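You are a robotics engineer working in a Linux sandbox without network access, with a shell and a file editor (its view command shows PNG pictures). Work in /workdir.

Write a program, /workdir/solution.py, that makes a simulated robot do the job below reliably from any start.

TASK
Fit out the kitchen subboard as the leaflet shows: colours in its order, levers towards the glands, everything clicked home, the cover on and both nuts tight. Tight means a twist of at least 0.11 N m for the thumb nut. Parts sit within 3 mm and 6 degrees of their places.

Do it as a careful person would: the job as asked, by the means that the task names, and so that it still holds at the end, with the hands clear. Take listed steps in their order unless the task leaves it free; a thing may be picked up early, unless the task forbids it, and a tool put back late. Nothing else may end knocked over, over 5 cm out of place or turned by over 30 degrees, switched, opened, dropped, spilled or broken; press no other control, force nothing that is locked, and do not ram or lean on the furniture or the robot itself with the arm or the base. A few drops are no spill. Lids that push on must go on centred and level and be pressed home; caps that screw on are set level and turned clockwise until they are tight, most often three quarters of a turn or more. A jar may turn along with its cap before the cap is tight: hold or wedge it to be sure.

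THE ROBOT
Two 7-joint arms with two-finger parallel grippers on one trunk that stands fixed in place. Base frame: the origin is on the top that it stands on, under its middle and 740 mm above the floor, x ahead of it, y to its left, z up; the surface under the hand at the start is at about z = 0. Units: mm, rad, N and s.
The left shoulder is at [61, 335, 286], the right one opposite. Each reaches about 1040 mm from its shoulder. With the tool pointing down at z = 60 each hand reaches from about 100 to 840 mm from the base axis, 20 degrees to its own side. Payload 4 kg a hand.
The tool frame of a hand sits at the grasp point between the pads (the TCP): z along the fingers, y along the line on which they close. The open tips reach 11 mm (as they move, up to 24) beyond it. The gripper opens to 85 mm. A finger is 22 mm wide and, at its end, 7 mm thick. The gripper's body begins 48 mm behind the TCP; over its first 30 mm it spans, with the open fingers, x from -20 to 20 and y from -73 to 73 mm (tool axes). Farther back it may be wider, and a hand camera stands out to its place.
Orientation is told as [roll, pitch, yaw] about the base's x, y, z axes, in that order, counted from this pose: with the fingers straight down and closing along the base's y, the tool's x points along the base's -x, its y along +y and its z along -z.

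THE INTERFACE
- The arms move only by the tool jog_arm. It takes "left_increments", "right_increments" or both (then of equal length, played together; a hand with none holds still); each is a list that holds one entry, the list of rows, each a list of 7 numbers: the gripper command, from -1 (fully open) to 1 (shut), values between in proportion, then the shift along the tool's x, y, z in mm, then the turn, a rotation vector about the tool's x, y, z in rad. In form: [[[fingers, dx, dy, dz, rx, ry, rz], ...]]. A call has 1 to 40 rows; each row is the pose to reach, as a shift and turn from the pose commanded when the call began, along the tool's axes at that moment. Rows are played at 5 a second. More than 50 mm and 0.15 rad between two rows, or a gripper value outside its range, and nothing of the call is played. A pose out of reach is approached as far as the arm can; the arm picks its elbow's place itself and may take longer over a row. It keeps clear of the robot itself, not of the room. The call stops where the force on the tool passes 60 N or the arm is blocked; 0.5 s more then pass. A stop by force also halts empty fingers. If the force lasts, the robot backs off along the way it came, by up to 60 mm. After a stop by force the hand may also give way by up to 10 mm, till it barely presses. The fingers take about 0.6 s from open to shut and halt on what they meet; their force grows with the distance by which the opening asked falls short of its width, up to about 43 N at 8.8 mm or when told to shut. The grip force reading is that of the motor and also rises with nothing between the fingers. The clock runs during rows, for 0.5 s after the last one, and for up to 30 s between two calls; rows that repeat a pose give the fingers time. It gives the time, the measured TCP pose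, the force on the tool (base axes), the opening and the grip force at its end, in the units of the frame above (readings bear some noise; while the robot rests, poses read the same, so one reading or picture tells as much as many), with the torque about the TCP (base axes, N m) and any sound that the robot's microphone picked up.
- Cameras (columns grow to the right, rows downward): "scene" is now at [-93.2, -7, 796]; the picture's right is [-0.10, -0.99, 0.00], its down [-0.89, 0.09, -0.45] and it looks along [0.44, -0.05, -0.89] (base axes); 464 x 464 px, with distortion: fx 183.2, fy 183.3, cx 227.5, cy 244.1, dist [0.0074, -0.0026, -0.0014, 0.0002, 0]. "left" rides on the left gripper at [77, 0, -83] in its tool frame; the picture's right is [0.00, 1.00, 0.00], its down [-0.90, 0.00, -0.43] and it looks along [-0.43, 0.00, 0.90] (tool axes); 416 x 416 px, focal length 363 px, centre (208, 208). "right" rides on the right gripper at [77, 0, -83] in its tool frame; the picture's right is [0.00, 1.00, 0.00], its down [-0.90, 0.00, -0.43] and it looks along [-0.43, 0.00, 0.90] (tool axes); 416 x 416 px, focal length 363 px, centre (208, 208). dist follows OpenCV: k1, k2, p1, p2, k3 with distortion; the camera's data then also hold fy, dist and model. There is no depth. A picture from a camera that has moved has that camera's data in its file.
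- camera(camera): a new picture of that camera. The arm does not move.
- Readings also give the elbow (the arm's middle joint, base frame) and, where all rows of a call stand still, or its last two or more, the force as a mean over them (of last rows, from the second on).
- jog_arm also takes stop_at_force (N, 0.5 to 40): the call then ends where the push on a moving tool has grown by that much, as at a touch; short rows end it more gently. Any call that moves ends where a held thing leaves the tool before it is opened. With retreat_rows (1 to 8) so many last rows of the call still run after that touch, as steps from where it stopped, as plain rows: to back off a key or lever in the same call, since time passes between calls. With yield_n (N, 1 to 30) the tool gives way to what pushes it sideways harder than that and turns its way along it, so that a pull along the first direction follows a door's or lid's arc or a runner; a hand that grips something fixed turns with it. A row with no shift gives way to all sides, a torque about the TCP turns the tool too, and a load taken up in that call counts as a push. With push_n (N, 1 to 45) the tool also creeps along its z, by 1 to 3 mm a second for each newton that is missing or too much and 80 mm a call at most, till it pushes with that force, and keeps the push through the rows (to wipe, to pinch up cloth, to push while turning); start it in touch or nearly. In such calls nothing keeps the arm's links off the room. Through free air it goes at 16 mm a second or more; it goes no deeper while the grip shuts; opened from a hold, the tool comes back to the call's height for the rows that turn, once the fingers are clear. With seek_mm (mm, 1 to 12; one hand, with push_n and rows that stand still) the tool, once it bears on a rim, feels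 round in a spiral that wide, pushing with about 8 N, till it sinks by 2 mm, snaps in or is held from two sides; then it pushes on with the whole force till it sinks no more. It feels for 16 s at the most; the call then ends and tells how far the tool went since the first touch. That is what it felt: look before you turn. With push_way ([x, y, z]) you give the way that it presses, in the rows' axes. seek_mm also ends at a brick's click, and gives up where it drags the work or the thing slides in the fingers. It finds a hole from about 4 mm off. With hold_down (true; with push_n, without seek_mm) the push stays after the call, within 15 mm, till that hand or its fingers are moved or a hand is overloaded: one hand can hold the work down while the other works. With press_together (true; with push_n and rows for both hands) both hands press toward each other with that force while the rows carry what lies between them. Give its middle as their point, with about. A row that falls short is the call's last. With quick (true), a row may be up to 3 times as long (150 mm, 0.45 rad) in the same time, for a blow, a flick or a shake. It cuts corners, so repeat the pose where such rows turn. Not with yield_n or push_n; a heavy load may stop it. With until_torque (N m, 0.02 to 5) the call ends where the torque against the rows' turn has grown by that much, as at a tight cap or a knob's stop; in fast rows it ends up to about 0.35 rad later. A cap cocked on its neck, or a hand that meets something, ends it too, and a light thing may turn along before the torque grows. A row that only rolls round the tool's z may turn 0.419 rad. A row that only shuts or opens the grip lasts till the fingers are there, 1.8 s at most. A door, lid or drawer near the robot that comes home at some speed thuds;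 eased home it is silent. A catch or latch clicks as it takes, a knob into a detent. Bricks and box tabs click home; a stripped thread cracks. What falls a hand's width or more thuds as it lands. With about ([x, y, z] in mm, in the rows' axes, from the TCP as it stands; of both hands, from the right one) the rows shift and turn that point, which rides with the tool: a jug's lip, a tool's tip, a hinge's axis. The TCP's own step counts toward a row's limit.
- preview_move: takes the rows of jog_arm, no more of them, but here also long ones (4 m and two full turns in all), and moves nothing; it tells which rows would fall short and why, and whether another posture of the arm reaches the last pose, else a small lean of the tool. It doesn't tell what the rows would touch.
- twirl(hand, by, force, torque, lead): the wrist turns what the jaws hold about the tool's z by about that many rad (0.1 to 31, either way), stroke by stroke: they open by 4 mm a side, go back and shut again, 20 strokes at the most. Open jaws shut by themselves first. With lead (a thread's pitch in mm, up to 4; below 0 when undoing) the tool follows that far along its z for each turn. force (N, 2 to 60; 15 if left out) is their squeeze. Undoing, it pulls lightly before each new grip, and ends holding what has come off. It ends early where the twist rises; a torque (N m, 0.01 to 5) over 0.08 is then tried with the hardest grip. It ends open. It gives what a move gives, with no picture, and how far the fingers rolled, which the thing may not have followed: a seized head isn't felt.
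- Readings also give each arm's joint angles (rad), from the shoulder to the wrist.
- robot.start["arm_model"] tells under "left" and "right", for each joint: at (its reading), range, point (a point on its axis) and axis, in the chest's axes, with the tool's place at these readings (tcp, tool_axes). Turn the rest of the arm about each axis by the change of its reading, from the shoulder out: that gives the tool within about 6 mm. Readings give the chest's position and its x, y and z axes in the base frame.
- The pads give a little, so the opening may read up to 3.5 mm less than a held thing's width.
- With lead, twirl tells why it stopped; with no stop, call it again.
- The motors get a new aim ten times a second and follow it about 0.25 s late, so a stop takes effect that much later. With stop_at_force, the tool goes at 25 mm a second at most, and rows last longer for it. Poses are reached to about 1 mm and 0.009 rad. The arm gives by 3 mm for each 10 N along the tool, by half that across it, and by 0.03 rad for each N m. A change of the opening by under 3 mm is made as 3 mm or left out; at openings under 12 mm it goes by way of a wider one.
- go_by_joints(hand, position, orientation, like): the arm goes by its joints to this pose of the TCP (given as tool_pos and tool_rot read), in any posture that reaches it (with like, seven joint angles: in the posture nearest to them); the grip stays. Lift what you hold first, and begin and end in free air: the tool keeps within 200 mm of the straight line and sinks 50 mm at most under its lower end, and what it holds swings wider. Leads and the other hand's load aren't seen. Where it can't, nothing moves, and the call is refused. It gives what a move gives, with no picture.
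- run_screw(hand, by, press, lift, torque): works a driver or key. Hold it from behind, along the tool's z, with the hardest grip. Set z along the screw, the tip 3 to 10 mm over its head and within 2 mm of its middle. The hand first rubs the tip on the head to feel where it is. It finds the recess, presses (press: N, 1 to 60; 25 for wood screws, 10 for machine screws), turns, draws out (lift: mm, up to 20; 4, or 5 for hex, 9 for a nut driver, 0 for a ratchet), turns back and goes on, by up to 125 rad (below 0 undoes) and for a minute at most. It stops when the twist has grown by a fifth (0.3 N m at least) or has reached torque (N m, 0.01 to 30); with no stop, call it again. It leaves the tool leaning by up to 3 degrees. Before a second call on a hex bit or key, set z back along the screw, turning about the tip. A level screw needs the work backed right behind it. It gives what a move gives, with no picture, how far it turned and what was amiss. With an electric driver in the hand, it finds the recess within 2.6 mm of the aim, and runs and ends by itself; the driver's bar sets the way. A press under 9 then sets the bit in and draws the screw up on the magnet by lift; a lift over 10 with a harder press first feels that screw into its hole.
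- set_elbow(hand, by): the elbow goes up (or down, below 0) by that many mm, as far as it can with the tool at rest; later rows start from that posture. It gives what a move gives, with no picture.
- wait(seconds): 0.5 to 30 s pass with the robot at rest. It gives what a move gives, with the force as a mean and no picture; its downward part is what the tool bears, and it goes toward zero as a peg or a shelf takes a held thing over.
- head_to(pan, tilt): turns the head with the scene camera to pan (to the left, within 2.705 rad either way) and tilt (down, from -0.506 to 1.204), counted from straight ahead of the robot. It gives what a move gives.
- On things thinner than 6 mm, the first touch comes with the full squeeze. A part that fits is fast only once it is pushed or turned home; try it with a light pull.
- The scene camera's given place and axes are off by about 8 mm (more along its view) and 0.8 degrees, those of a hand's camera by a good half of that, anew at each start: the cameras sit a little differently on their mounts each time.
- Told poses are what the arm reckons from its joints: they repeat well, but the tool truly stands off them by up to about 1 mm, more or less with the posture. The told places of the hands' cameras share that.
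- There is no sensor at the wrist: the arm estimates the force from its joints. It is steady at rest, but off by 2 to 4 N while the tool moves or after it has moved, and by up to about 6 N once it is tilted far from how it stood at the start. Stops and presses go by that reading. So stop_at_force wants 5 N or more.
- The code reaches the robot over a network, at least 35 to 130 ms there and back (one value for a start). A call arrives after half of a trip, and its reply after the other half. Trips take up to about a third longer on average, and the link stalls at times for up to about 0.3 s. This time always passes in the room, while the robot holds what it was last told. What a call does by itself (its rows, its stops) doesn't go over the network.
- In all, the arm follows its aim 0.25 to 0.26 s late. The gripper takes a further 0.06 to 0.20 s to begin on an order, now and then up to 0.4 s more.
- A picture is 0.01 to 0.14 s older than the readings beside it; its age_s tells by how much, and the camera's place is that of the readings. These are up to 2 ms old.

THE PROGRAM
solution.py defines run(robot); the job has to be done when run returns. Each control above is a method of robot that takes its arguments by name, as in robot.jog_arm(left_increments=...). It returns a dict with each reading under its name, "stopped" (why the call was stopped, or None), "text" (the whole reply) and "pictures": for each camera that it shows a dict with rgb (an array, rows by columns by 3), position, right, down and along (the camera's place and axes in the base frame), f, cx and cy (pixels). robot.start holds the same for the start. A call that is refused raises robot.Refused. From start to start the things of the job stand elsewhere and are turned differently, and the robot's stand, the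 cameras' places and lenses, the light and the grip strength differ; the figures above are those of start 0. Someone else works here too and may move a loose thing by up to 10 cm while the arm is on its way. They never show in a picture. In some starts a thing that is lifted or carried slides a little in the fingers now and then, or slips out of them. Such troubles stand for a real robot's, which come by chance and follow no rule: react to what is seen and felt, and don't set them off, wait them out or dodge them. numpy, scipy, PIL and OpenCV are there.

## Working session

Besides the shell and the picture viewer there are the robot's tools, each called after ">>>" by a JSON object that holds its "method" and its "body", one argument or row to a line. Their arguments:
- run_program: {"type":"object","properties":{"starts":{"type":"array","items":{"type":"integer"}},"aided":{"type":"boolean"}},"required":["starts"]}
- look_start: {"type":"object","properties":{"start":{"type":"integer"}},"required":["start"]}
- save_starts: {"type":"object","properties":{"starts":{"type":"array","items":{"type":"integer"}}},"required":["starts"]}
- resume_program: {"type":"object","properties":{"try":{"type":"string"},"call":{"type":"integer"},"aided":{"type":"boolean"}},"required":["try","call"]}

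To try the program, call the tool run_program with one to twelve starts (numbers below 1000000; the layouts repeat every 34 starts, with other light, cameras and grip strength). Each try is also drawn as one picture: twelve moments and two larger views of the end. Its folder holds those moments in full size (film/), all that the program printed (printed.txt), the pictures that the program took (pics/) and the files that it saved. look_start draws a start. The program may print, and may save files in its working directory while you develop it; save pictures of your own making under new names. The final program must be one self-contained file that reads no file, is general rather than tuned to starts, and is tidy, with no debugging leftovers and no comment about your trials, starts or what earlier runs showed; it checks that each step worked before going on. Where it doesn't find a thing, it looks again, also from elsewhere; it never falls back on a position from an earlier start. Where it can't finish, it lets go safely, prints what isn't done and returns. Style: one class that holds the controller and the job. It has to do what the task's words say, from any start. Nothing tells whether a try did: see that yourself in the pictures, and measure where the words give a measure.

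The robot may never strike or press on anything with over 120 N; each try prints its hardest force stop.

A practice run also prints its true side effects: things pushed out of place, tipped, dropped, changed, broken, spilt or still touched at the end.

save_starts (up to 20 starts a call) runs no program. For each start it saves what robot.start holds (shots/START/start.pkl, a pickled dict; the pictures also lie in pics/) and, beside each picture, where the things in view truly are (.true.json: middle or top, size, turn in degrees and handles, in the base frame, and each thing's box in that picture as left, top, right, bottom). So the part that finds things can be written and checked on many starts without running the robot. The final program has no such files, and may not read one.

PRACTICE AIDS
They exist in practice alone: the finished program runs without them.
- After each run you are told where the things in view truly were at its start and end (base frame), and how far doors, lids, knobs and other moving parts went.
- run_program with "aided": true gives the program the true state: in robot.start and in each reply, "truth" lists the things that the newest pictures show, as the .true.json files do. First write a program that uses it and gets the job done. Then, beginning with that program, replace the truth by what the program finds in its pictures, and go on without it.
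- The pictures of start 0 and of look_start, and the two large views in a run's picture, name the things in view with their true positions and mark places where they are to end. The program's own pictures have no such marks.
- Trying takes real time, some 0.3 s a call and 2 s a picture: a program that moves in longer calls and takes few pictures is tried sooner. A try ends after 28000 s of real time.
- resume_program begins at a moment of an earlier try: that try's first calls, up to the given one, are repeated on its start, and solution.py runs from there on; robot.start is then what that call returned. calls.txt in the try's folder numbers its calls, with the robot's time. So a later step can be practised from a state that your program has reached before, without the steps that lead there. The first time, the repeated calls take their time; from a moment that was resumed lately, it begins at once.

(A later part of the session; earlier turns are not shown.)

```bash
cd /workdir; cat dev/src/35_edges.py dev/src/40_parts.py
```

```text
OPPONENTS = np.float32([[1, 1, 1], [3, -3, 0], [1.2, 1.2, -2.4]]) / 3
EDGE_BINS = 8
ON_TABLE = np.array([10, 10, 0.1, 0.0005, 0.0005, 0.2])


def depth_map(view, body, margin):
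    """The distance to a body at each pixel, in steps of four pixels."""
    columns, rows = (np.arange(1.5, side, 4) for side in view.size)
    rays = rays_through(view, grid(rows, columns)[:, ::-1])
    depth = np.float32(cast(body, view.camera[:3, 3], rays, margin)[0]).reshape(len(rows), -1)
    return cv2.resize(depth, tuple(view.size.tolist()), interpolation=cv2.INTER_NEAREST)


def edge_responses(view, spread):
    """For each edge direction, how well an edge of it shows within some pixels; from 0 to 1."""
    image = cv2.GaussianBlur(view.colours, (0, 0), 0.7)
    dx, dy = (cv2.Sobel(image, cv2.CV_32F, k, 1 - k, scale=1 / 8) for k in (1, 0))
    xx, xy, yy = (dx * dx).sum(2), (dx * dy).sum(2), (dy * dy).sum(2)
    strength = np.sqrt(np.hypot(xx - yy, 2 * xy)) / (image[..., 0] + 30)
    strength = np.clip((strength - 0.012) / 0.05, 0, 1)
    double = np.arctan2(2 * xy, xx - yy)
    disc = cv2.getStructuringElement(cv2.MORPH_ELLIPSE, (2 * spread + 1,) * 2)
    return np.dstack([cv2.dilate(strength * np.maximum(np.cos(double - math.tau * k / EDGE_BINS), 0) ** 2, disc)
                      for k in range(EDGE_BINS)])


def edge_bin(normals):
    return np.round(np.arctan2(normals[..., 1], normals[..., 0]) * EDGE_BINS / math.pi).astype(int) % EDGE_BINS


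def in_sight(view, points, world=None):
    """Which points lie in a picture with neither the robot nor a given body before them."""
    pixels, rays = projected(view, points), points - view.camera[:3, 3]
    ranges = np.linalg.norm(rays, axis=1)
    seen = within(view, pixels, 4) & (ranges < looked_up(view.robot, pixels))
    if world is not None:
        rays = rays[seen] / ranges[seen, None]
        seen[seen] = cast(world, view.camera[:3, 3], rays, 1.0)[0] > ranges[seen] - 4
    return seen


def shown_edges(view, model, frame, world=None):
    """The points of a model that make edges in a view, with their pixels and the edges' normals."""
    camera = inverse(frame) @ view.camera
    points, ways = model.edges
    rays = points - camera[:3, 3]
    ranges = np.linalg.norm(rays, axis=1)
    seen = cast(model.body, camera[:3, 3], rays / ranges[:, None], -0.02)[0] > ranges - 0.3
    seen[seen] = in_sight(view, moved(frame, points[seen]), world)
    points, pixels = points[seen], projected(view, points[seen], camera)
    along = projected(view, points + ways[seen], camera) - pixels
    lengths = np.linalg.norm(along, axis=1)
    normals = along[:, ::-1] * (-1, 1) / (lengths[:, None] + 1e-9)
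    rays = [rays_through(view, pixels + 0.2 * side * normals, camera) for side in SIDES]
    (near, paint, facing), (far, other_paint, other_facing) = (cast(model.body, camera[:3, 3], ray) for ray in rays)
    step = abs(((rays[0] * near[:, None] - rays[1] * far[:, None]) * facing).sum(1))
    shown = (paint != other_paint) | ((facing * other_facing).sum(1) < 0.8) | (step > 1.5)
    shown &= lengths * ranges[seen] > 0.35 * view.focal[0]
    outward = (far > 1e5).astype(int) - (near > 1e5)
    return Record(points=points[shown], pixels=pixels[shown], normals=normals[shown], outward=outward[shown])


def matched_edges(view, model, frame, radius, world=None):
    """A model's edges in a view, each with the place and weight of the nearest edge of the picture."""
    edges = shown_edges(view, model, frame, world)
    if not len(edges.points):
        edges.offsets = edges.lines = edges.weights = np.zeros(0)
        return edges
    steps = np.arange(-radius - 1, radius + 1.01, 0.25)
    across = edges.pixels[:, None] + steps[:, None] * edges.normals[:, None]
    along = edges.normals[:, None, ::-1] * (-1, 1)
    before, middle, after = (cv2.remap(view.colours, np.float32(across + k * along), None, cv2.INTER_CUBIC)
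                             for k in (-1.5, 0, 1.5))
    profile = (before + middle + after) / 3
    slope = np.linalg.norm(profile[:, 4:] - profile[:, :-4], axis=2)
    aslant = np.linalg.norm(after - before, axis=2)[:, 2:-2] / 3
    contrast = (slope - aslant) / (profile[:, 2:-2, 0] + 30)
    steps = steps[2:-2]
    peaks = (slope[:, 1:-1] >= slope[:, :-2]) & (slope[:, 1:-1] > slope[:, 2:])
    merit = peaks * np.sqrt(np.clip(contrast[:, 1:-1], 0, 0.4)) * np.exp(-(steps[1:-1] / radius) ** 2)
    best, rows = merit.argmax(1) + 1, np.arange(len(merit))
    left, top, right = (slope[rows, best + k] for k in (-1, 0, 1))
    edges.offsets = steps[best] + np.clip((left - right) / np.minimum(left - 2 * top + right, -1e-6), -1, 1) / 8
    edges.lines = (edges.pixels * edges.normals).sum(1) + edges.offsets
    edges.weights = (merit.max(1) > 0) * np.clip((contrast[rows, best] - 0.02) / 0.08, 0, 1)
    return edges


def edge_errors(view, edges, frame, centre):
    """The errors of matched edges in pixels, and their slopes as the model and as the camera move."""
    points = moved(frame, edges.points)
    local = moved(inverse(view.camera), points)
    errors = (projected(view, points) * edges.normals).sum(1) - edges.lines
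    flat = edges.normals * view.focal / local[:, 2:]
    slope = np.c_[flat, -(flat * local[:, :2]).sum(1) / local[:, 2]]
    outer = slope @ view.camera[:3, :3].T
    return errors, np.c_[outer, np.cross(points - centre, outer)], -np.c_[slope, np.cross(local, slope)]


def robust_step(errors, slopes, weights, scale, spread, so_far):
    """The change that best cancels errors, heedless of outliers and within an expected spread."""
    step, prior = np.zeros(len(spread)), 1 / np.square(spread)
    for _ in range(4):
        trust = weights / (1 + ((errors + slopes @ step) / scale) ** 2)
        step = -np.linalg.solve(slopes.T @ (slopes * trust[:, None]) + np.diag(prior),
                                slopes.T @ (trust * errors) + prior * so_far)
    return step


def nudged(frame, centre, step):
    """A pose shifted, and turned about a point."""
    return pose(centre + step[:3], step[3:]) @ pose(-centre) @ frame


def fitted(views, model, frame, reaches=(3.5, 2, 1.2, 0.6), spread=ON_TABLE, world=None, axes=np.eye(3)):
    """The pose that lays a model's edges on those of the pictures, sought within shrinking reaches.

    spread: how readily it may shift along and turn about the given axes.
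    """
    basis, so_far = np.kron(np.eye(2), axes), np.zeros(6)
    for reach in reaches:
        centre, parts = moved(frame, model.middle), []
        for view in views:
            radius = round(max(1.5, reach * view.focal[0] / math.dist(view.camera[:3, 3], centre)) * 2) / 2
            edges = matched_edges(view, model, frame, radius, world)
            parts.append((*edge_errors(view, edges, frame, centre)[:2], edges.weights,
                          np.full(len(edges.points), 0.3 * radius)))
        errors, slopes, weights, scales = map(np.concatenate, zip(*parts))
        step = robust_step(errors, slopes @ basis, weights, scales, spread, so_far)
        frame, so_far = nudged(frame, centre, basis @ step), so_far + step
    return frame


def support(edges):
    """The share of matched edges that the picture shows in their places."""
    return (edges.weights * np.exp(-(edges.offsets / 0.9) ** 2)).sum() / max(len(edges.points), 1)


def best_nearby(views, model, frame, shifts, turns):
    """Of a pose's neighbours on the table, the one whose edges show best."""
    centre = moved(frame, model.middle) * (1, 1, 0)
    places = grid(shifts, shifts, turns)
    scores = np.zeros(len(places))
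    for view in views:
        edges = shown_edges(view, model, frame)
        some = slice(None, None, len(edges.points) // 200 + 1)
        pixels = laid_out(view, moved(frame, edges.points[some]) - centre, places, pose(centre))
        scores += looked_up(edge_responses(view, 1), pixels, edge_bin(edges.normals[some])).sum(1)
    x, y, yaw = places[scores.argmax()]
    return nudged(frame, centre, np.array([x, y, 0, 0, 0, yaw]))


def calibrated(views, mount, enclosure):
    """A hand camera's mount and the enclosure's pose from several views; None if too few show it."""
    matches = []
    for view in views:
        frame = best_nearby([view], ENCLOSURE, enclosure, np.arange(-26, 27, 2), np.radians(np.arange(-5, 6)))
        frame = fitted([view], ENCLOSURE, frame, (4, 3, 2, 1), np.array([10, 10, 10, 0.02, 0.02, 0.05]))
        edges = matched_edges(view, ENCLOSURE, frame, 1.5)
        if support(edges) > 0.4 and len(edges.points) > 150:
            matches.append((view, edges))
    if len(matches) < 4:
        return None
    spread = np.r_[30, 30, 10, 0.003, 0.003, 0.1, [6] * 3, [0.012] * 3,
                   ([0.3] * 3 + [0.001] * 3) * len(matches)]
    so_far, weights = np.zeros(len(spread)), np.concatenate([edges.weights for _, edges in matches]) / 4
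    for scale in (20, 5, 1, 0.5, 0.5):
        errors, slopes = [], []
        for k, (view, edges) in enumerate(matches):
            own = slice(12 + 6 * k, 18 + 6 * k)
            view.camera = view.tool @ mount @ pose(*so_far[own].reshape(2, 3))
            error, by_model, by_camera = edge_errors(view, edges, enclosure, enclosure[:3, 3])
            slope = np.c_[by_model, by_camera, np.zeros((len(error), len(spread) - 12))]
            slope[:, own] = by_camera
            errors.append(error)
            slopes.append(slope)
        step = robust_step(np.concatenate(errors), np.vstack(slopes), weights, scale, spread, so_far)
        enclosure = nudged(enclosure, enclosure[:3, 3], step[:6])
        mount, so_far = mount @ pose(step[6:9], step[9:12]), so_far + step
    return mount, enclosure, so_far


TABLE_CHROMA, GREY_CHROMA = (0.21, -0.31), (-0.19, 0.28)
# By paint: hue in degrees, saturation and lightness, then the spreads along, across and in lightness.
PALETTE = {TABLE: (-56, 0.34, -0.2, 0.05, 0.035, 0.5), WHITE: (-56, 0.02, 0.6, 0.06, 0.04, 0.3),
           GREY: (-56, 0.0, -0.1, 0.06, 0.04, 0.3), DARK: (-56, 0.03, -0.85, 0.08, 0.05, 0.35),
           BRASS: (-75, 0.65, -0.2, 0.15, 0.06, 0.45), RED: (-2, 0.85, -0.3, 0.25, 0.1, 0.5),
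           GREEN: (-144, 0.7, -0.2, 0.2, 0.1, 0.5), BLUE: (124, 0.6, -0.1, 0.15, 0.1, 0.5),
           YELLOW: (-84, 0.85, 0.2, 0.3, 0.07, 0.45), ORANGE: (-56, 0.75, 0.1, 0.2, 0.07, 0.45)}
ALIKE = {WHITE: {WHITE: 1, GREY: 0.7}, GREY: {GREY: 1, WHITE: 0.6, DARK: 0.7}, DARK: {DARK: 1, GREY: 0.7},
         BRASS: {BRASS: 1, YELLOW: 1, ORANGE: 0.5}, YELLOW: {YELLOW: 1, BRASS: 1, ORANGE: 0.7}}


def tones_of(view, enclosure):
    """How much redder, bluer and lighter than grey each pixel is; the table is the reference."""
    logs = np.log(cv2.GaussianBlur(np.float32(view.rgb), (0, 0), 0.6) + 8)
    image = np.dstack([logs[..., 0] - logs[..., 1], logs[..., 2] - logs[..., 1], logs.mean(2)])
    points = moved(enclosure, grid(np.arange(*TABLE_X, 6), np.arange(*TABLE_Y, 6), [0]))
    samples = looked_up(image, projected(view, points[in_sight(view, points)]))
    reference = np.float32([*TABLE_CHROMA, np.median(image[..., 2]) - 0.2])
    for reach in (0.17, 0.1, 0.06):
        near = np.linalg.norm(samples[:, :2] - reference[:2], axis=1) < reach
        if near.sum() > 60:
            reference = np.median(samples[near], 0)
    return image - reference - np.float32([*GREY_CHROMA, 0])


def paint_chances(tones):
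    """For each paint, how well each pixel agrees with it."""
    red, blue, light = np.moveaxis(tones, 2, 0)
    odds = {}
    for paint, (hue, saturation, lightness, *spreads) in PALETTE.items():
        cosine, sine = math.cos(math.radians(hue)), math.sin(math.radians(hue))
        offsets = (cosine * red + sine * blue - saturation, cosine * blue - sine * red, light - lightness)
        squared = sum((offset / spread) ** 2 for offset, spread in zip(offsets, spreads))
        odds[paint] = (4 if paint == TABLE else 1) / math.prod(spreads) / (1 + squared / 6) ** 5
    total = sum(odds.values())
    return {paint: sum(share * odds[other] for other, share in ALIKE.get(paint, {paint: 1}).items()) / total
            for paint in odds}


def prepare(view, enclosure):
    """Adds the maps that matching needs to a view; what it doesn't show counts as undecided."""
    hidden = view.robot < view.camera[2, 3] - 80
    hidden[[0, -1]] = hidden[:, [0, -1]] = True
    view.tones = tones_of(view, enclosure)
    view.chances = {paint: np.where(hidden, 0.5, chance) for paint, chance in paint_chances(view.tones).items()}
    view.responses = edge_responses(view, round(max(2, 2 * view.focal[0] / view.camera[2, 3])))
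    view.responses[hidden] = 0.5


def resting(model, up):
    """The pose of a model that lies on the table, over the origin, with one of its axes up."""
    frame = pose(turn=np.cross(up, Z) * math.pi / 2 + (up[2] < 0) * math.pi * Y) @ pose(-model.middle)
    return pose(-moved(frame, model.outline)[:, 2].min() * Z) @ frame


def template_of(model, up):
    """What shows of a resting model from above, set out round a key spot of one paint."""
    frame, step = resting(model, up), model.spacing / 2
    steps = np.arange(-model.radius - 2, model.radius + 2, step)
    above = grid(steps, steps, [200])
    distance, paints, _ = cast(placed(frame, model.body), above, -Z)
    tops, paints = above - distance[:, None] * Z, paints.reshape(len(steps), -1)
    depth = sum(step * cv2.distanceTransform(np.uint8(paints == paint), cv2.DIST_L2, 5)
                for paint in np.unique(paints) if paint not in (TABLE, OTHER)).ravel()
    paints = paints.ravel()
    key = np.argmax(depth * np.where(paints == TINT, 3, 1))
    patches = {}
    for paint in np.unique(paints[depth > 2.4]):
        inner = tops[(paints == paint) & (depth > 2.4)]
        patches[paint] = inner[np.random.default_rng(0).permutation(len(inner))[:40]]
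    sky = Record(camera=pose(3000 * Z) @ TOOL_DOWN, focal=np.full(2, 3000.0), centre=np.full(2, 500.0),
                 size=np.full(2, 1000), robot=np.full((1, 1), np.inf))
    edges = shown_edges(sky, model, frame)
    some = slice(None, None, len(edges.points) // 70 + 1)
    shift = pose(tops[key] * (-1, -1, 0))
    half_turn = model.folds > 1 and abs(up[2]) > 0
    return Record(model=model, frame=shift @ frame, paint=paints[key], height=tops[key, 2], radius=depth[key],
                  patches={paint: moved(shift, points) for paint, points in patches.items()},
                  edges=moved(shift @ frame, edges.points[some]), edge_count=len(edges.points),
                  usual=1.0 if up[2] > 0 or abs(up) @ (model.high - model.low) == min(model.high - model.low) else 0.85,
                  ways=np.c_[edges.normals[some, ::-1], np.zeros(len(edges.normals[some]))],
                  yaws=np.arange(0, math.tau / (model.folds if half_turn else 1), min(0.2, 5 / model.radius)))


TEMPLATES = [template_of(model, up) for model in KINDS for up in model.ups]


def chances_of(view, model, paint):
    return np.max([view.chances[tint] for tint in model.tints], 0) if paint == TINT else view.chances[paint]


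def proposals(view, template, allowed, world):
    """Scores and poses at which a template's paints and edges match a view.

    allowed tells which of some points may belong to the thing.
    """
    model = template.model
    scale = view.focal[0] / max(view.camera[2, 3] - template.height, 100)
    size, stride = max(2, round(template.radius * scale)), max(2, round(1.3 * model.spacing * scale))
    keyed = cv2.blur(chances_of(view, model, template.paint), (size, size))[::stride, ::stride] > 0.55
    rays = rays_through(view, np.argwhere(keyed)[:, ::-1] * stride)
    rays = rays[rays[:, 2] < -0.6]
    seeds = view.camera[:3, 3] + rays * (template.height - view.camera[2, 3]) / rays[:, 2:]
    seeds = seeds[allowed(seeds)]
    seeds = seeds[in_sight(view, seeds, world) & (gaps(world, seeds, 3) > 2)]
    places = np.c_[np.repeat(seeds[:, :2], len(template.yaws), 0), np.tile(template.yaws, len(seeds))]
    scores = np.ones(len(places))
    for paint, points in template.patches.items():
        pixels = laid_out(view, points[:12], places)
        scores *= (0.1 + looked_up(chances_of(view, model, paint), pixels).mean(1)) ** (1 / len(template.patches))
    keep = np.argsort(-scores + 0.02 * np.sin(np.arange(len(scores))))[:4000]
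    keep = keep[scores[keep] > 0.55]
    places, scores = places[keep], scores[keep]
    pixels = laid_out(view, template.edges, places)
    along = laid_out(view, template.edges + template.ways, places) - pixels
    shown = looked_up(view.responses, pixels, edge_bin(along[..., ::-1] * (-1, 1)))
    scores *= shown.mean(1)
    found = []
    while len(found) < 12 and scores.max(initial=0) > 0.5:
        best = scores.argmax()
        found.append((scores[best], on_table(places[best]) @ template.frame))
        scores[np.linalg.norm(places[:, :2] - places[best, :2], axis=1) < 0.4 * model.radius] = 0
    return found


def tint_of(model, redness, blueness):
    """The one of a model's tints that comes nearest to a colour."""
    if len(model.tints) == 1:
        return model.tints[0]
    if DARK in model.tints:
        return RED if redness + 0.6 * blueness > 0.25 else DARK
    hue = math.atan2(blueness, redness)
    return min(model.tints, key=lambda tint: abs(wrapped(math.radians(PALETTE[tint][0]) - hue)))


def likeness(views, template, frame, world):
    """How well a pose agrees with the pictures, from 0 to 1, and the tint that they show.

    Its edges and paints count, that there is nothing unexplained just outside its outline, and
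    that no picture shows the bare table in its place.
    """
    model, carried = template.model, frame @ inverse(template.frame)
    everything = joined([placed(frame, model.body), world])
    total, weights, missing, tone = 0.0, 0.0, 0.0, np.zeros(3)
    for view in views:
        tops = {paint: moved(carried, points) for paint, points in template.patches.items()}
        tops = {paint: projected(view, points[in_sight(view, points, everything)]) for paint, points in tops.items()}
        tops = {paint: pixels for paint, pixels in tops.items() if len(pixels) > len(template.patches[paint]) / 4}
        if not tops:
            continue
        edges = matched_edges(view, model, frame, 2, world)
        weight = len(edges.points) / template.edge_count * 300 / math.dist(view.camera[:3, 3], frame[:3, 3])
        agreement = math.prod(0.1 + 0.9 * looked_up(chances_of(view, model, paint), pixels).mean()
                              for paint, pixels in tops.items()) ** (1 / len(tops))
        ring = (edges.pixels + 3 * edges.outward[:, None] * edges.normals)[edges.outward != 0]
        ring = ring[cast(everything, view.camera[:3, 3], rays_through(view, ring), 1.0)[0] > 1e5]
        bare = (looked_up(view.chances[TABLE], ring).sum() + 2) / (len(ring) + 2.5)
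        total += weight * support(edges) * agreement * (0.3 + 0.7 * bare)
        weights += weight
        missing = max(missing, looked_up(view.chances[TABLE], np.vstack(list(tops.values()))).mean())
        if TINT in tops:
            tone += weight * np.median(looked_up(view.tones, tops[TINT]), 0)
    return total / (weights + 0.15) * min(1, 1.15 - missing), tint_of(model, *tone[:2] / (weights + 1e-6))


def sighting(views, template, frame, world):
    """A thing fitted to the views that show it best."""
    marks = moved(frame @ inverse(template.frame), np.vstack([points[:8] for points in template.patches.values()]))
    rays = [view.camera[:3, 3] - marks.mean(0) for view in views]
    merits = [in_sight(view, marks, world).mean() * ray[2] / (ray @ ray) for view, ray in zip(views, rays)]
    views = [views[k] for k in np.argsort(merits)[::-1][:5] if merits[k] > 0.25 * max(merits)]
    score, tint = 0.0, None
    if views:
        frame = fitted(views[:3], template.model, frame, world=world)
        if gaps(world, moved(frame, template.model.outline), 1).min() > -1.5:
            score, tint = likeness(views, template, frame, world)
    return Record(shape=template.model, template=template, pose=frame, tint=tint,
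                  score=score * template.usual, fresh=True)


def middle_of(thing):
    return moved(thing.pose, thing.shape.middle)


def overlap(first, second):
    """Whether one of two things on the table would lie in, on or under the other."""
    if math.dist(middle_of(first), middle_of(second)) > first.shape.radius + second.shape.radius:
        return False
    return any(heights(placed(one.pose, one.shape.body), 
                       moved(two.pose, np.vstack([two.shape.outline, two.shape.body.centres])), -1.0).any()
               for one, two in ((first, second), (second, first)))


def alike(first, second, distance):
    """Whether two guesses are much the same."""
    return (first.template is second.template and math.dist(first.pose[:3, 3], second.pose[:3, 3]) < distance
            and min(apart(first.pose @ turn, second.pose)[1] for turn in first.shape.symmetries) < 0.2)


def sightings(views, world, allowed, least=0.3):
    """The things that some views show besides a known body, best first."""
    guesses = [Record(shape=template.model, template=template, pose=frame, promise=score * template.usual)
               for template in TEMPLATES for view in views
               for score, frame in proposals(view, template, allowed, world)]
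    tried, candidates = [], []
    for guess in sorted(guesses, key=lambda item: -item.promise):
        sure = [item for item in candidates if item.score > 0.4]
        if len(tried) < 600 and not any(alike(guess, other, 4) for other in tried) and not any(
                alike(guess, item, 9) or item.promise > guess.promise + 0.2 and overlap(item, guess) for item in sure):
            tried.append(guess)
            candidates.append(Record(promise=guess.promise, **vars(sighting(views, guess.template, guess.pose, world))))
    accepted = []
    while candidates := sorted((item for item in candidates if item.score > least / 2), key=lambda item: item.score):
        stale = [item for item in candidates if not item.fresh]
        best = candidates[-1]
        if not best.fresh or best.score < least and stale:
            vars(stale[-1]).update(vars(sighting(views, stale[-1].template, stale[-1].pose, world)))
        elif best.score < least:
            break
        else:
            accepted.append(best)
            world = joined([world, placed(best.pose, best.shape.body)])
            candidates = [item for item in candidates[:-1] if not overlap(item, best)]
            for item in candidates:
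                item.fresh &= math.dist(item.pose[:3, 3], best.pose[:3, 3]) > best.shape.radius + 110
    return accepted
```

```bash
cd /workdir; cat dev/src/50_motion.py; cat dev/data.py dev/t_all.py dev/e4.py
```

```text
# ------------------------------------------------------------------------------------------- job

class Fitter:
    """The controller and the job."""

    def __init__(self, robot):
        self.robot = robot
        self.reading = dict(robot.start)
        self.arms = {hand: Record(hand=hand, aim=self.tool(hand), mount=NOMINAL_MOUNT, held=None,
                                  opening=min(self.reading[hand + "_gripper_width"], WIDEST_OPENING),
                                  parked=False)
                     for hand in SHOULDERS}
        self.enclosure = self.leaflet = None
        self.things = []

    # ---- readings and moves

    def call(self, control, **arguments):
        reply = getattr(self.robot, control)(**arguments)
        self.reading.update(reply, heard=reply.get("heard") or "")
        return reply

    def tool(self, hand):
        """The measured pose of a hand."""
        tool = pose(self.reading[hand + "_tool_pos"])
        tool[:3, :3] = Rotation.from_euler("xyz", self.reading[hand + "_tool_rot"]).as_matrix()
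        return tool @ TOOL_DOWN

    def follow(self, arm, poses, step=42.0, rest=1, **options):
        """Moves a hand through poses. Returns whether it got to the last one without a stop."""
        rows, last = [], arm.aim
        for target in poses:
            distance, angle = apart(last, target)
            count = max(1, math.ceil(max(distance / step, angle / 0.14)))
            turn = turn_of(inverse(last) @ target)
            for share in np.arange(1, count + 1) / count:
                rows.append(pose(share * (target - last)[:3, 3]) @ last @ pose(turn=share * turn))
            last = target
        rows += [last] * rest
        grip = 1 - 2 * arm.opening / WIDEST_OPENING
        arm.parked = False
        while rows:
            batch = list(itertools.takewhile(lambda row: apart(arm.aim, row)[1] < 2.9, rows[:40]))
            rows = rows[len(batch):]
            steps = [inverse(arm.aim) @ row for row in batch]
            increments = [[grip, *step[:3, 3].tolist(), *turn_of(step).tolist()] for step in steps]
            reply = self.call("jog_arm", **{arm.hand + "_increments": [increments]}, **options)
            tool = self.tool(arm.hand)
            distance, angle = apart(batch[-1], tool)
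            if reply["stopped"] or distance > 1.8 or angle > 0.016:
                arm.aim = tool
            else:
                error = inverse(batch[-1]) @ tool
                arm.aim = batch[-1] @ pose(0.3 * error[:3, 3], 0.3 * turn_of(error))
            if reply["stopped"] or distance > 6 or angle > 0.06:
                return False
        return True

    def obstacles(self, without=None):
        """All that stands on the table, as one body."""
        things = [thing for thing in [self.enclosure, self.leaflet] + self.things
                  if thing and thing is not without and thing.pose is not None]
        return joined([TRUNK] + [placed(thing.pose, thing.shape.body) for thing in things])

    def inside_walls(self, points, margin=0.0):
        local = moved(inverse(self.enclosure.pose), points)
        return local[..., 0].min() > WALL_X + margin and local[..., 1].max() < WALL_Y - margin

    def route(self, arm, goal):
        """Poses that lead a hand and its load round the shoulder to a goal, over all in the way."""
        roll = MIRROR[arm.hand] * self.reading[arm.hand + "_joint angles"][6]
        start = arm_coordinates(arm.hand, arm.aim, roll)
        end = arm_coordinates(arm.hand, goal, posture(arm.hand, goal).roll)
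        length = np.linalg.norm((end - start) * ((start[1] + end[1]) / 2, 1, 0, 300, 300, 100))
        shares = np.linspace(0, 1, int(length / 24) + 2)
        points = hand_model(round(arm.held.width if arm.held else arm.opening)).sparse
        if arm.held:
            points = np.vstack([points, moved(arm.held.pose, arm.held.thing.shape.outline)])
        world, choices = self.obstacles(), []
        for bulge in (0, -80, 80, -180, -320):
            path = start + np.outer(shares, end - start)
            path[:, 1] += bulge * np.sin(math.pi * shares)
            swept = np.array([moved(tool_pose(arm.hand, row), points) for row in path])
            tops = heights(world, swept.reshape(-1, 3), 14).reshape(len(path), -1)
            needed = path[:, 2] + np.maximum((np.maximum(tops, 10) + 6 - swept[..., 2]).max(1), 0)
            needed = np.max([needed, np.r_[needed[1:], 0], np.r_[0, needed[:-1]]], 0)
            path[:, 2] = np.minimum(np.maximum.accumulate(needed), np.maximum.accumulate(needed[::-1])[::-1])
            cost = path[:, 2].max() - max(start[2], end[2]) + 1000 * (not self.inside_walls(swept, -15))
            choices.append((cost + abs(bulge) / 2, path))
            if cost < 90:
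                break
        path = min(choices, key=lambda choice: choice[0])[1]
        poses = [tool_pose(arm.hand, row) for row in path]
        lift, drop = int(path[0, 2] > start[2] + 5), int(path[-1, 2] > end[2] + 5)
        return poses[:1] * 2 * lift + poses[1:] + poses[-1:] * drop + [goal]

    def travel(self, arm, goal):
        """Takes a hand through free air to a pose, with the other arm out of the way."""
        for other in self.arms.values():
            if other is not arm:
                self.park(other)
        return self.swing(arm, goal)

    def swing(self, arm, goal):
        arrived = self.follow(arm, self.route(arm, goal), rest=2)
        return arrived

    def park(self, arm):
        """Folds an arm away to its own side, as far as the walls allow."""
        if arm.parked:
            return
        for bearing in MIRROR[arm.hand] * np.radians(np.arange(95, -40, -15)):
            goal = tool_pose(arm.hand, (bearing, 265, 340, 0, 0, 0))
            if self.inside_walls(moved(goal, hand_model(85).sparse), 20):
                break
        self.swing(arm, goal)
        arm.parked = True

    # ---- looking

    def picture(self, arm):
        """A view from a hand's camera."""
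        view = view_of(self.call("camera", camera=arm.hand)["pictures"][arm.hand])
        view.tool = view.camera @ inverse(NOMINAL_MOUNT)
        view.tool[:3, 3] = self.reading[arm.hand + "_tool_pos"]
        view.camera = view.tool @ arm.mount
        return view

    def viewpoints(self, arm, point, distances, slants=(0.0, 0.25, 0.45), turns=12):
        """Tool poses from which a hand's camera has a point in the middle of its picture."""
        world, points = self.obstacles(), hand_model(85).sparse
        for distance, slant, yaw in itertools.product(distances, slants, np.arange(turns) * math.tau / turns):
            tool = turned(Z, yaw) @ turned(Y, 0.4445 - slant) @ TOOL_DOWN
            camera = tool @ NOMINAL_MOUNT
            tool[:3, 3] = point - distance * camera[:3, 2] - camera[:3, 3]
            stance = posture(arm.hand, tool)
            if stance and stance.ease > 10:
                hand = moved(tool, points)
                if self.inside_walls(hand, 10) and (hand[:, 2] > heights(world, hand, 20) + 10).all():
                    yield tool

    def find_enclosure(self):
        """Draws the arms in, and finds the enclosure and the leaflet with the head camera."""
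        for arm in self.arms.values():
            roll = MIRROR[arm.hand] * self.reading[arm.hand + "_joint angles"][6]
            now = arm_coordinates(arm.hand, arm.aim, roll)
            self.follow(arm, [tool_pose(arm.hand, (now[0], now[1], 380, 0, 0, now[5])),
                              tool_pose(arm.hand, (now[0], 265, 380, 0, 0, now[5]))])
        view = view_of(self.call("camera", camera="scene")["pictures"]["scene"])
        found = spot_enclosure(view)[0]
        choices = [(*spot_leaflet(view, way), way) for way in (found, found @ turned(Z, math.pi))]
        _, leaflet, enclosure = max(choices, key=lambda choice: choice[0])
        self.enclosure, self.leaflet = Record(shape=ENCLOSURE, pose=enclosure), Record(shape=LEAFLET, pose=leaflet)

    def calibration_poses(self, arm, count=7):
        """Views of the enclosure that differ as much as they can, in an order that is quick to visit."""
        middle = moved(self.enclosure.pose, 20 * Z)
        world = joined([TRUNK, placed(self.leaflet.pose, LEAFLET.body)])
        choices = []
        for tool in self.viewpoints(arm, middle, (270, 370), (-0.25, 0.0, 0.25, 0.45, 0.7), 16):
            camera = tool @ NOMINAL_MOUNT
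            if tool[2, 3] > 150 and cast(world, camera[:3, 3], camera[:3, 2][None], 25)[0][0] > math.dist(camera[:3, 3], middle):
                choices.append(tool)
        traits = np.array([np.r_[tool[:3, 0], 1.6 * tool[:3, 2], tool[2, 3] / 200] for tool in choices])
        chosen = [int(np.argmin([tool[2, 2] for tool in choices]))]
        while len(chosen) < min(count, len(choices)):
            chosen.append(int(np.linalg.norm(traits[:, None] - traits[chosen], axis=2).min(1).argmax()))
        return self.in_order(arm, [choices[k] for k in chosen])

    def in_order(self, arm, tools):
        """Tool poses sorted so that each is the nearest to the one before."""
        ordered, last = [], arm.aim
        left = list(tools)
        while left:
            last = left.pop(int(np.argmin([self.effort(arm, last, tool) for tool in left])))
            ordered.append(last)
        return ordered

    def effort(self, arm, start, goal):
        """About how many seconds a move takes."""
        first, second = (arm_coordinates(arm.hand, tool, 0.0) for tool in (start, goal))
        return np.linalg.norm((second - first) * (2, 0.005, 0.005, 1.4, 1.4, 1.4))

    def survey_poses(self, lens, looks=2):
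        """Views, by hand, that between them show each spot of the table twice."""
        cells = moved(self.enclosure.pose, grid(np.arange(-660, 661, 40), np.arange(-380, 421, 40), [15]))
        world = joined([TRUNK, placed(self.leaflet.pose, LEAFLET.body)])
        choices = []
        for arm in self.arms.values():
            for point in moved(self.enclosure.pose, grid(np.linspace(-560, 560, 9), np.linspace(-300, 340, 5), [0])):
                for tool in self.viewpoints(arm, point, (440,), (0.05, 0.35), 8):
                    camera = tool @ NOMINAL_MOUNT
                    pixels = projected(lens, cells, camera)
                    rays = cells - camera[:3, 3]
                    ranges = np.linalg.norm(rays, axis=1)
                    seen = within(lens, pixels, 25) & (pixels[:, 1] < 290) & (-rays[:, 2] > 0.76 * ranges)
                    seen[seen] = cast(world, camera[:3, 3], (rays / ranges[:, None])[seen], 6)[0] > ranges[seen]
                    choices.append((arm.hand, tool, seen))
        shown = np.array([seen for _, _, seen in choices], float)
        places = np.array([moved(tool, NOMINAL_MOUNT[:3, 3]) for _, tool, _ in choices])
        counts, chosen = np.zeros(len(cells)), []
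        while True:
            gains = shown @ np.where(counts == 0, 1.0, 0.4 * (counts < looks))
            for k in chosen:
                gains[np.linalg.norm(places - places[k], axis=1) < 110] = 0
            if gains.max() < 6:
                break
            chosen.append(int(gains.argmax()))
            counts += shown[chosen[-1]]
        return {hand: [choices[k][1] for k in chosen if choices[k][0] == hand] for hand in self.arms}


import pickle,glob,json,os,sys,time
for _f in sorted(glob.glob('/workdir/dev/src/*.py')): exec(compile(open(_f).read(),_f,'exec'),globals())
np.set_printoptions(precision=2,suppress=True,linewidth=170)
STARTS=(1,2,5,6,8,9,10,12,13,15,17,18)
def load(s,run='013'):
    D=f'/workdir/runs/{run}_start{s}'; sc=pickle.load(open(D+'/scene.pkl','rb')); V=[];T={}
    for f in sorted(glob.glob(D+'/v*.pkl')):
        d=pickle.load(open(f,'rb')); (h,p),=d['pictures'].items()
        for t in d.get('truth',[]): T[(t['name'],tuple(t['centre']))]=t
        V.append(Record(hand=h,pic=p,reading=d,kind=f[-7:-4],file=f))
    return sc,V,list(T.values())
def save(im,f='/tmp/a.png'): cv2.imwrite(f,np.ascontiguousarray(im[...,::-1]))
def tiles(ims,cols):
    ims=list(ims)
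    while len(ims)%cols: ims.append(ims[0]*0)
    return np.vstack([np.hstack(ims[k:k+cols]) for k in range(0,len(ims),cols)])
def tool_of(r,h):
    tool=pose(r[h+'_tool_pos']);tool[:3,:3]=Rotation.from_euler('xyz',r[h+'_tool_rot']).as_matrix();return tool@TOOL_DOWN
def mk(v,mount=None,bias=np.zeros(3)):
    w=view_of(v.pic); w.tool=pose(bias)@tool_of(v.reading,v.hand); w.hand=v.hand; w.file=v.file
    w.mount=inverse(w.tool)@w.camera if mount is None else mount
    w.camera=w.tool@w.mount; w.colours=np.float32(w.rgb)@OPPONENTS.T
    bodies=[TRUNK]
    for h in SHOULDERS:
        t=tool_of(v.reading,h); hm=hand_model(round(min(85,v.reading[h+'_gripper_width'])))
        el=np.array(v.reading[h+'_elbow']); wr=t[:3,3]-HAND_LENGTH*t[:3,2]
        bodies+=[beam(SHOULDERS[h],el,55),beam(el,wr,50),placed(t,hm.fingers if h==v.hand else hm.body)]
    w.robot=depth_map(w,joined(bodies),3)
    return w
def drawn(view,items,S=2,world=None):
    im=cv2.resize((255*(view.rgb/255.)**.8).astype('uint8'),None,fx=S,fy=S,interpolation=cv2.INTER_CUBIC)
    for m,f,*c in items:
        for p in (shown_edges(view,m,f,world).pixels+.5)*S-.5: cv2.circle(im,(int(p[0]*16),int(p[1]*16)),12,c[0] if c else (255,0,255),-1,cv2.LINE_AA,4)
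    return im
NAMES={'cable gland':(GLAND,None),'board cover':(COVER,None),'red main switch':(MODULE,RED),'black safety module':(MODULE,DARK),'green breaker':(BREAKER,GREEN),'blue breaker':(BREAKER,BLUE),'orange breaker':(BREAKER,ORANGE),'yellow breaker':(BREAKER,YELLOW),'end bracket':(BRACKET,None),'blue neutral bar':(BAR,BLUE),'green earth bar':(BAR,GREEN),'thumb nut':(NUT,None)}
def scene(s):
    f='/tmp/scene%d.pk'%s
    if os.path.exists(f): return pickle.load(open(f,'rb'))
    sc,V,T=load(s); cal=pickle.load(open('/workdir/dev/cal.pk','rb'))[s]
    W=[mk(v,cal[v.hand][0]) for v in V]
    for w,v in zip(W,V): w.kind=v.kind
    r=(cal['left'][1],sc['leaf'],W,T); pickle.dump(r,open(f,'wb')); return r
BYNAME={m.name:m for m in KINDS}
def crop(w,items,c,half=40,S=400):
    p=np.clip(projected(w,np.array(c,float)).astype(int),half,415-half); k=S/(2*half)
    im=cv2.resize((255*(w.rgb/255.)**.7).astype('uint8')[p[1]-half:p[1]+half,p[0]-half:p[0]+half],(S,S),interpolation=cv2.INTER_CUBIC)
    for m,f in items:
        for q in (shown_edges(w,m,f).pixels+.5-(p-half))*k-.5: cv2.circle(im,(int(q[0]*16),int(q[1]*16)),14,(255,0,255),-1,cv2.LINE_AA,4)
    return im
def bestviews(W,c,n,world=None):
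    c=np.array(c,float); return sorted([w for w in W if in_sight(w,c[None],world)[0] and within(w,projected(w,c),25)],key=lambda w:math.dist(w.camera[:3,3],c))[:n]
from data import *
from collections import Counter
for s in map(int,sys.argv[1:]):
    enc,leaf,W,T=scene(s); t0=time.time()
    ws=[w for w in W if in_sight(w,moved(leaf,LEAFLET.outline)).mean()>.15]
    leaf=fitted(ws,LEAFLET,best_nearby(ws,LEAFLET,leaf,np.arange(-24,25,2),np.radians(np.arange(-4,4.1,.5))),(6,4,2))
    for w in W: prepare(w,enc)
    fixed=joined([placed(enc,ENCLOSURE.body),placed(leaf,LEAFLET.body),TRUNK])
    def allowed(p):
        l=moved(inverse(enc),p); k=moved(inverse(leaf),p)
        return (abs(l[:,0])<700)&(l[:,1]>-400)&(l[:,1]<470)&((abs(l[:,0])>140)|(abs(l[:,1])>90))&((abs(k[:,0])>210)|(k[:,1]<0)|(k[:,1]>193))
    t1=time.time(); A=sightings(W,fixed,allowed,.2); t2=time.time()
    print('start',s,len(A),round(t1-t0),round(t2-t1))
    out=[]
    for a in sorted(A,key=lambda a:(a.shape.name,-a.score)):
        c=moved(a.pose,a.shape.middle); tt=[t for t in T if math.dist(t['centre'],c)<12]
        ok='' if tt and NAMES.get(tt[0]['name'],(0,0))[0] is a.shape and NAMES[tt[0]['name']][1]==a.tint else ('?' if not tt else '!!'+tt[0]['name'])
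        out.append(f"{a.shape.name[:5]}{a.tint or ''}{'' if a.pose[2,2]>.9 else 'xyz'[abs(a.pose[2,:3]).argmax()]}:{a.score:.2f}{ok}"+(f"[{math.dist(tt[0]['centre'],c):.1f}]" if tt and math.dist(tt[0]['centre'],c)>1.5 else '')+(str(c.round()) if a.score<.4 else ''))
    print('  ',' '.join(out)); print('   missed',[(t['name'],t['centre']) for t in T if t['name'] in NAMES and not any(math.dist(t['centre'],moved(a.pose,a.shape.middle))<12 for a in A)],flush=True)
    pickle.dump((enc,leaf,[(a.shape.name,a.tint,a.pose,a.score) for a in A]),open('/workdir/dev/layout%d.pk'%s,'wb'))
import pickle,time
class Dbg(Fitter):
    n=0
    def call(self,control,**a):
        r=super().call(control,**a); self.last=r; return r
    def shot(self,arm,tool,tag):
        ok=self.travel(arm,tool); st=posture(arm.hand,tool); stop=self.last['stopped']
        v=self.picture(arm)
        print(tag,arm.hand,ok,stop,self.reading['clock'],tool[:3,3].round(),np.round(apart(tool,self.tool(arm.hand)),3),'elbow',round(math.dist(st.elbow,self.reading[arm.hand+'_elbow'])),np.round(st.angles,1),np.round(self.reading[arm.hand+'_joint angles'],1),file=self.log,flush=True)
        pickle.dump({k:v for k,v in self.reading.items() if k!='text'},open('v%02d_%s.pkl'%(self.n,tag),'wb')); self.n+=1
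        return v
def run(robot):
    t=time.time()
    f=Dbg(robot); f.log=open('log.txt','w'); f.find_enclosure()
    pickle.dump(dict(f.reading,enc=f.enclosure.pose,leaf=f.leaflet.pose),open('scene.pkl','wb'))
    lens=view_of(robot.start['pictures']['left'])
    plan=f.survey_poses(lens)
    for h in('right','left'):
        arm=f.arms[h]
        for tool in f.calibration_poses(arm): f.shot(arm,tool,'cal')
        for tool in f.in_order(arm,plan[h]): f.shot(arm,tool,'sur')
    print('views',f.n,'real',round(time.time()-t))
```

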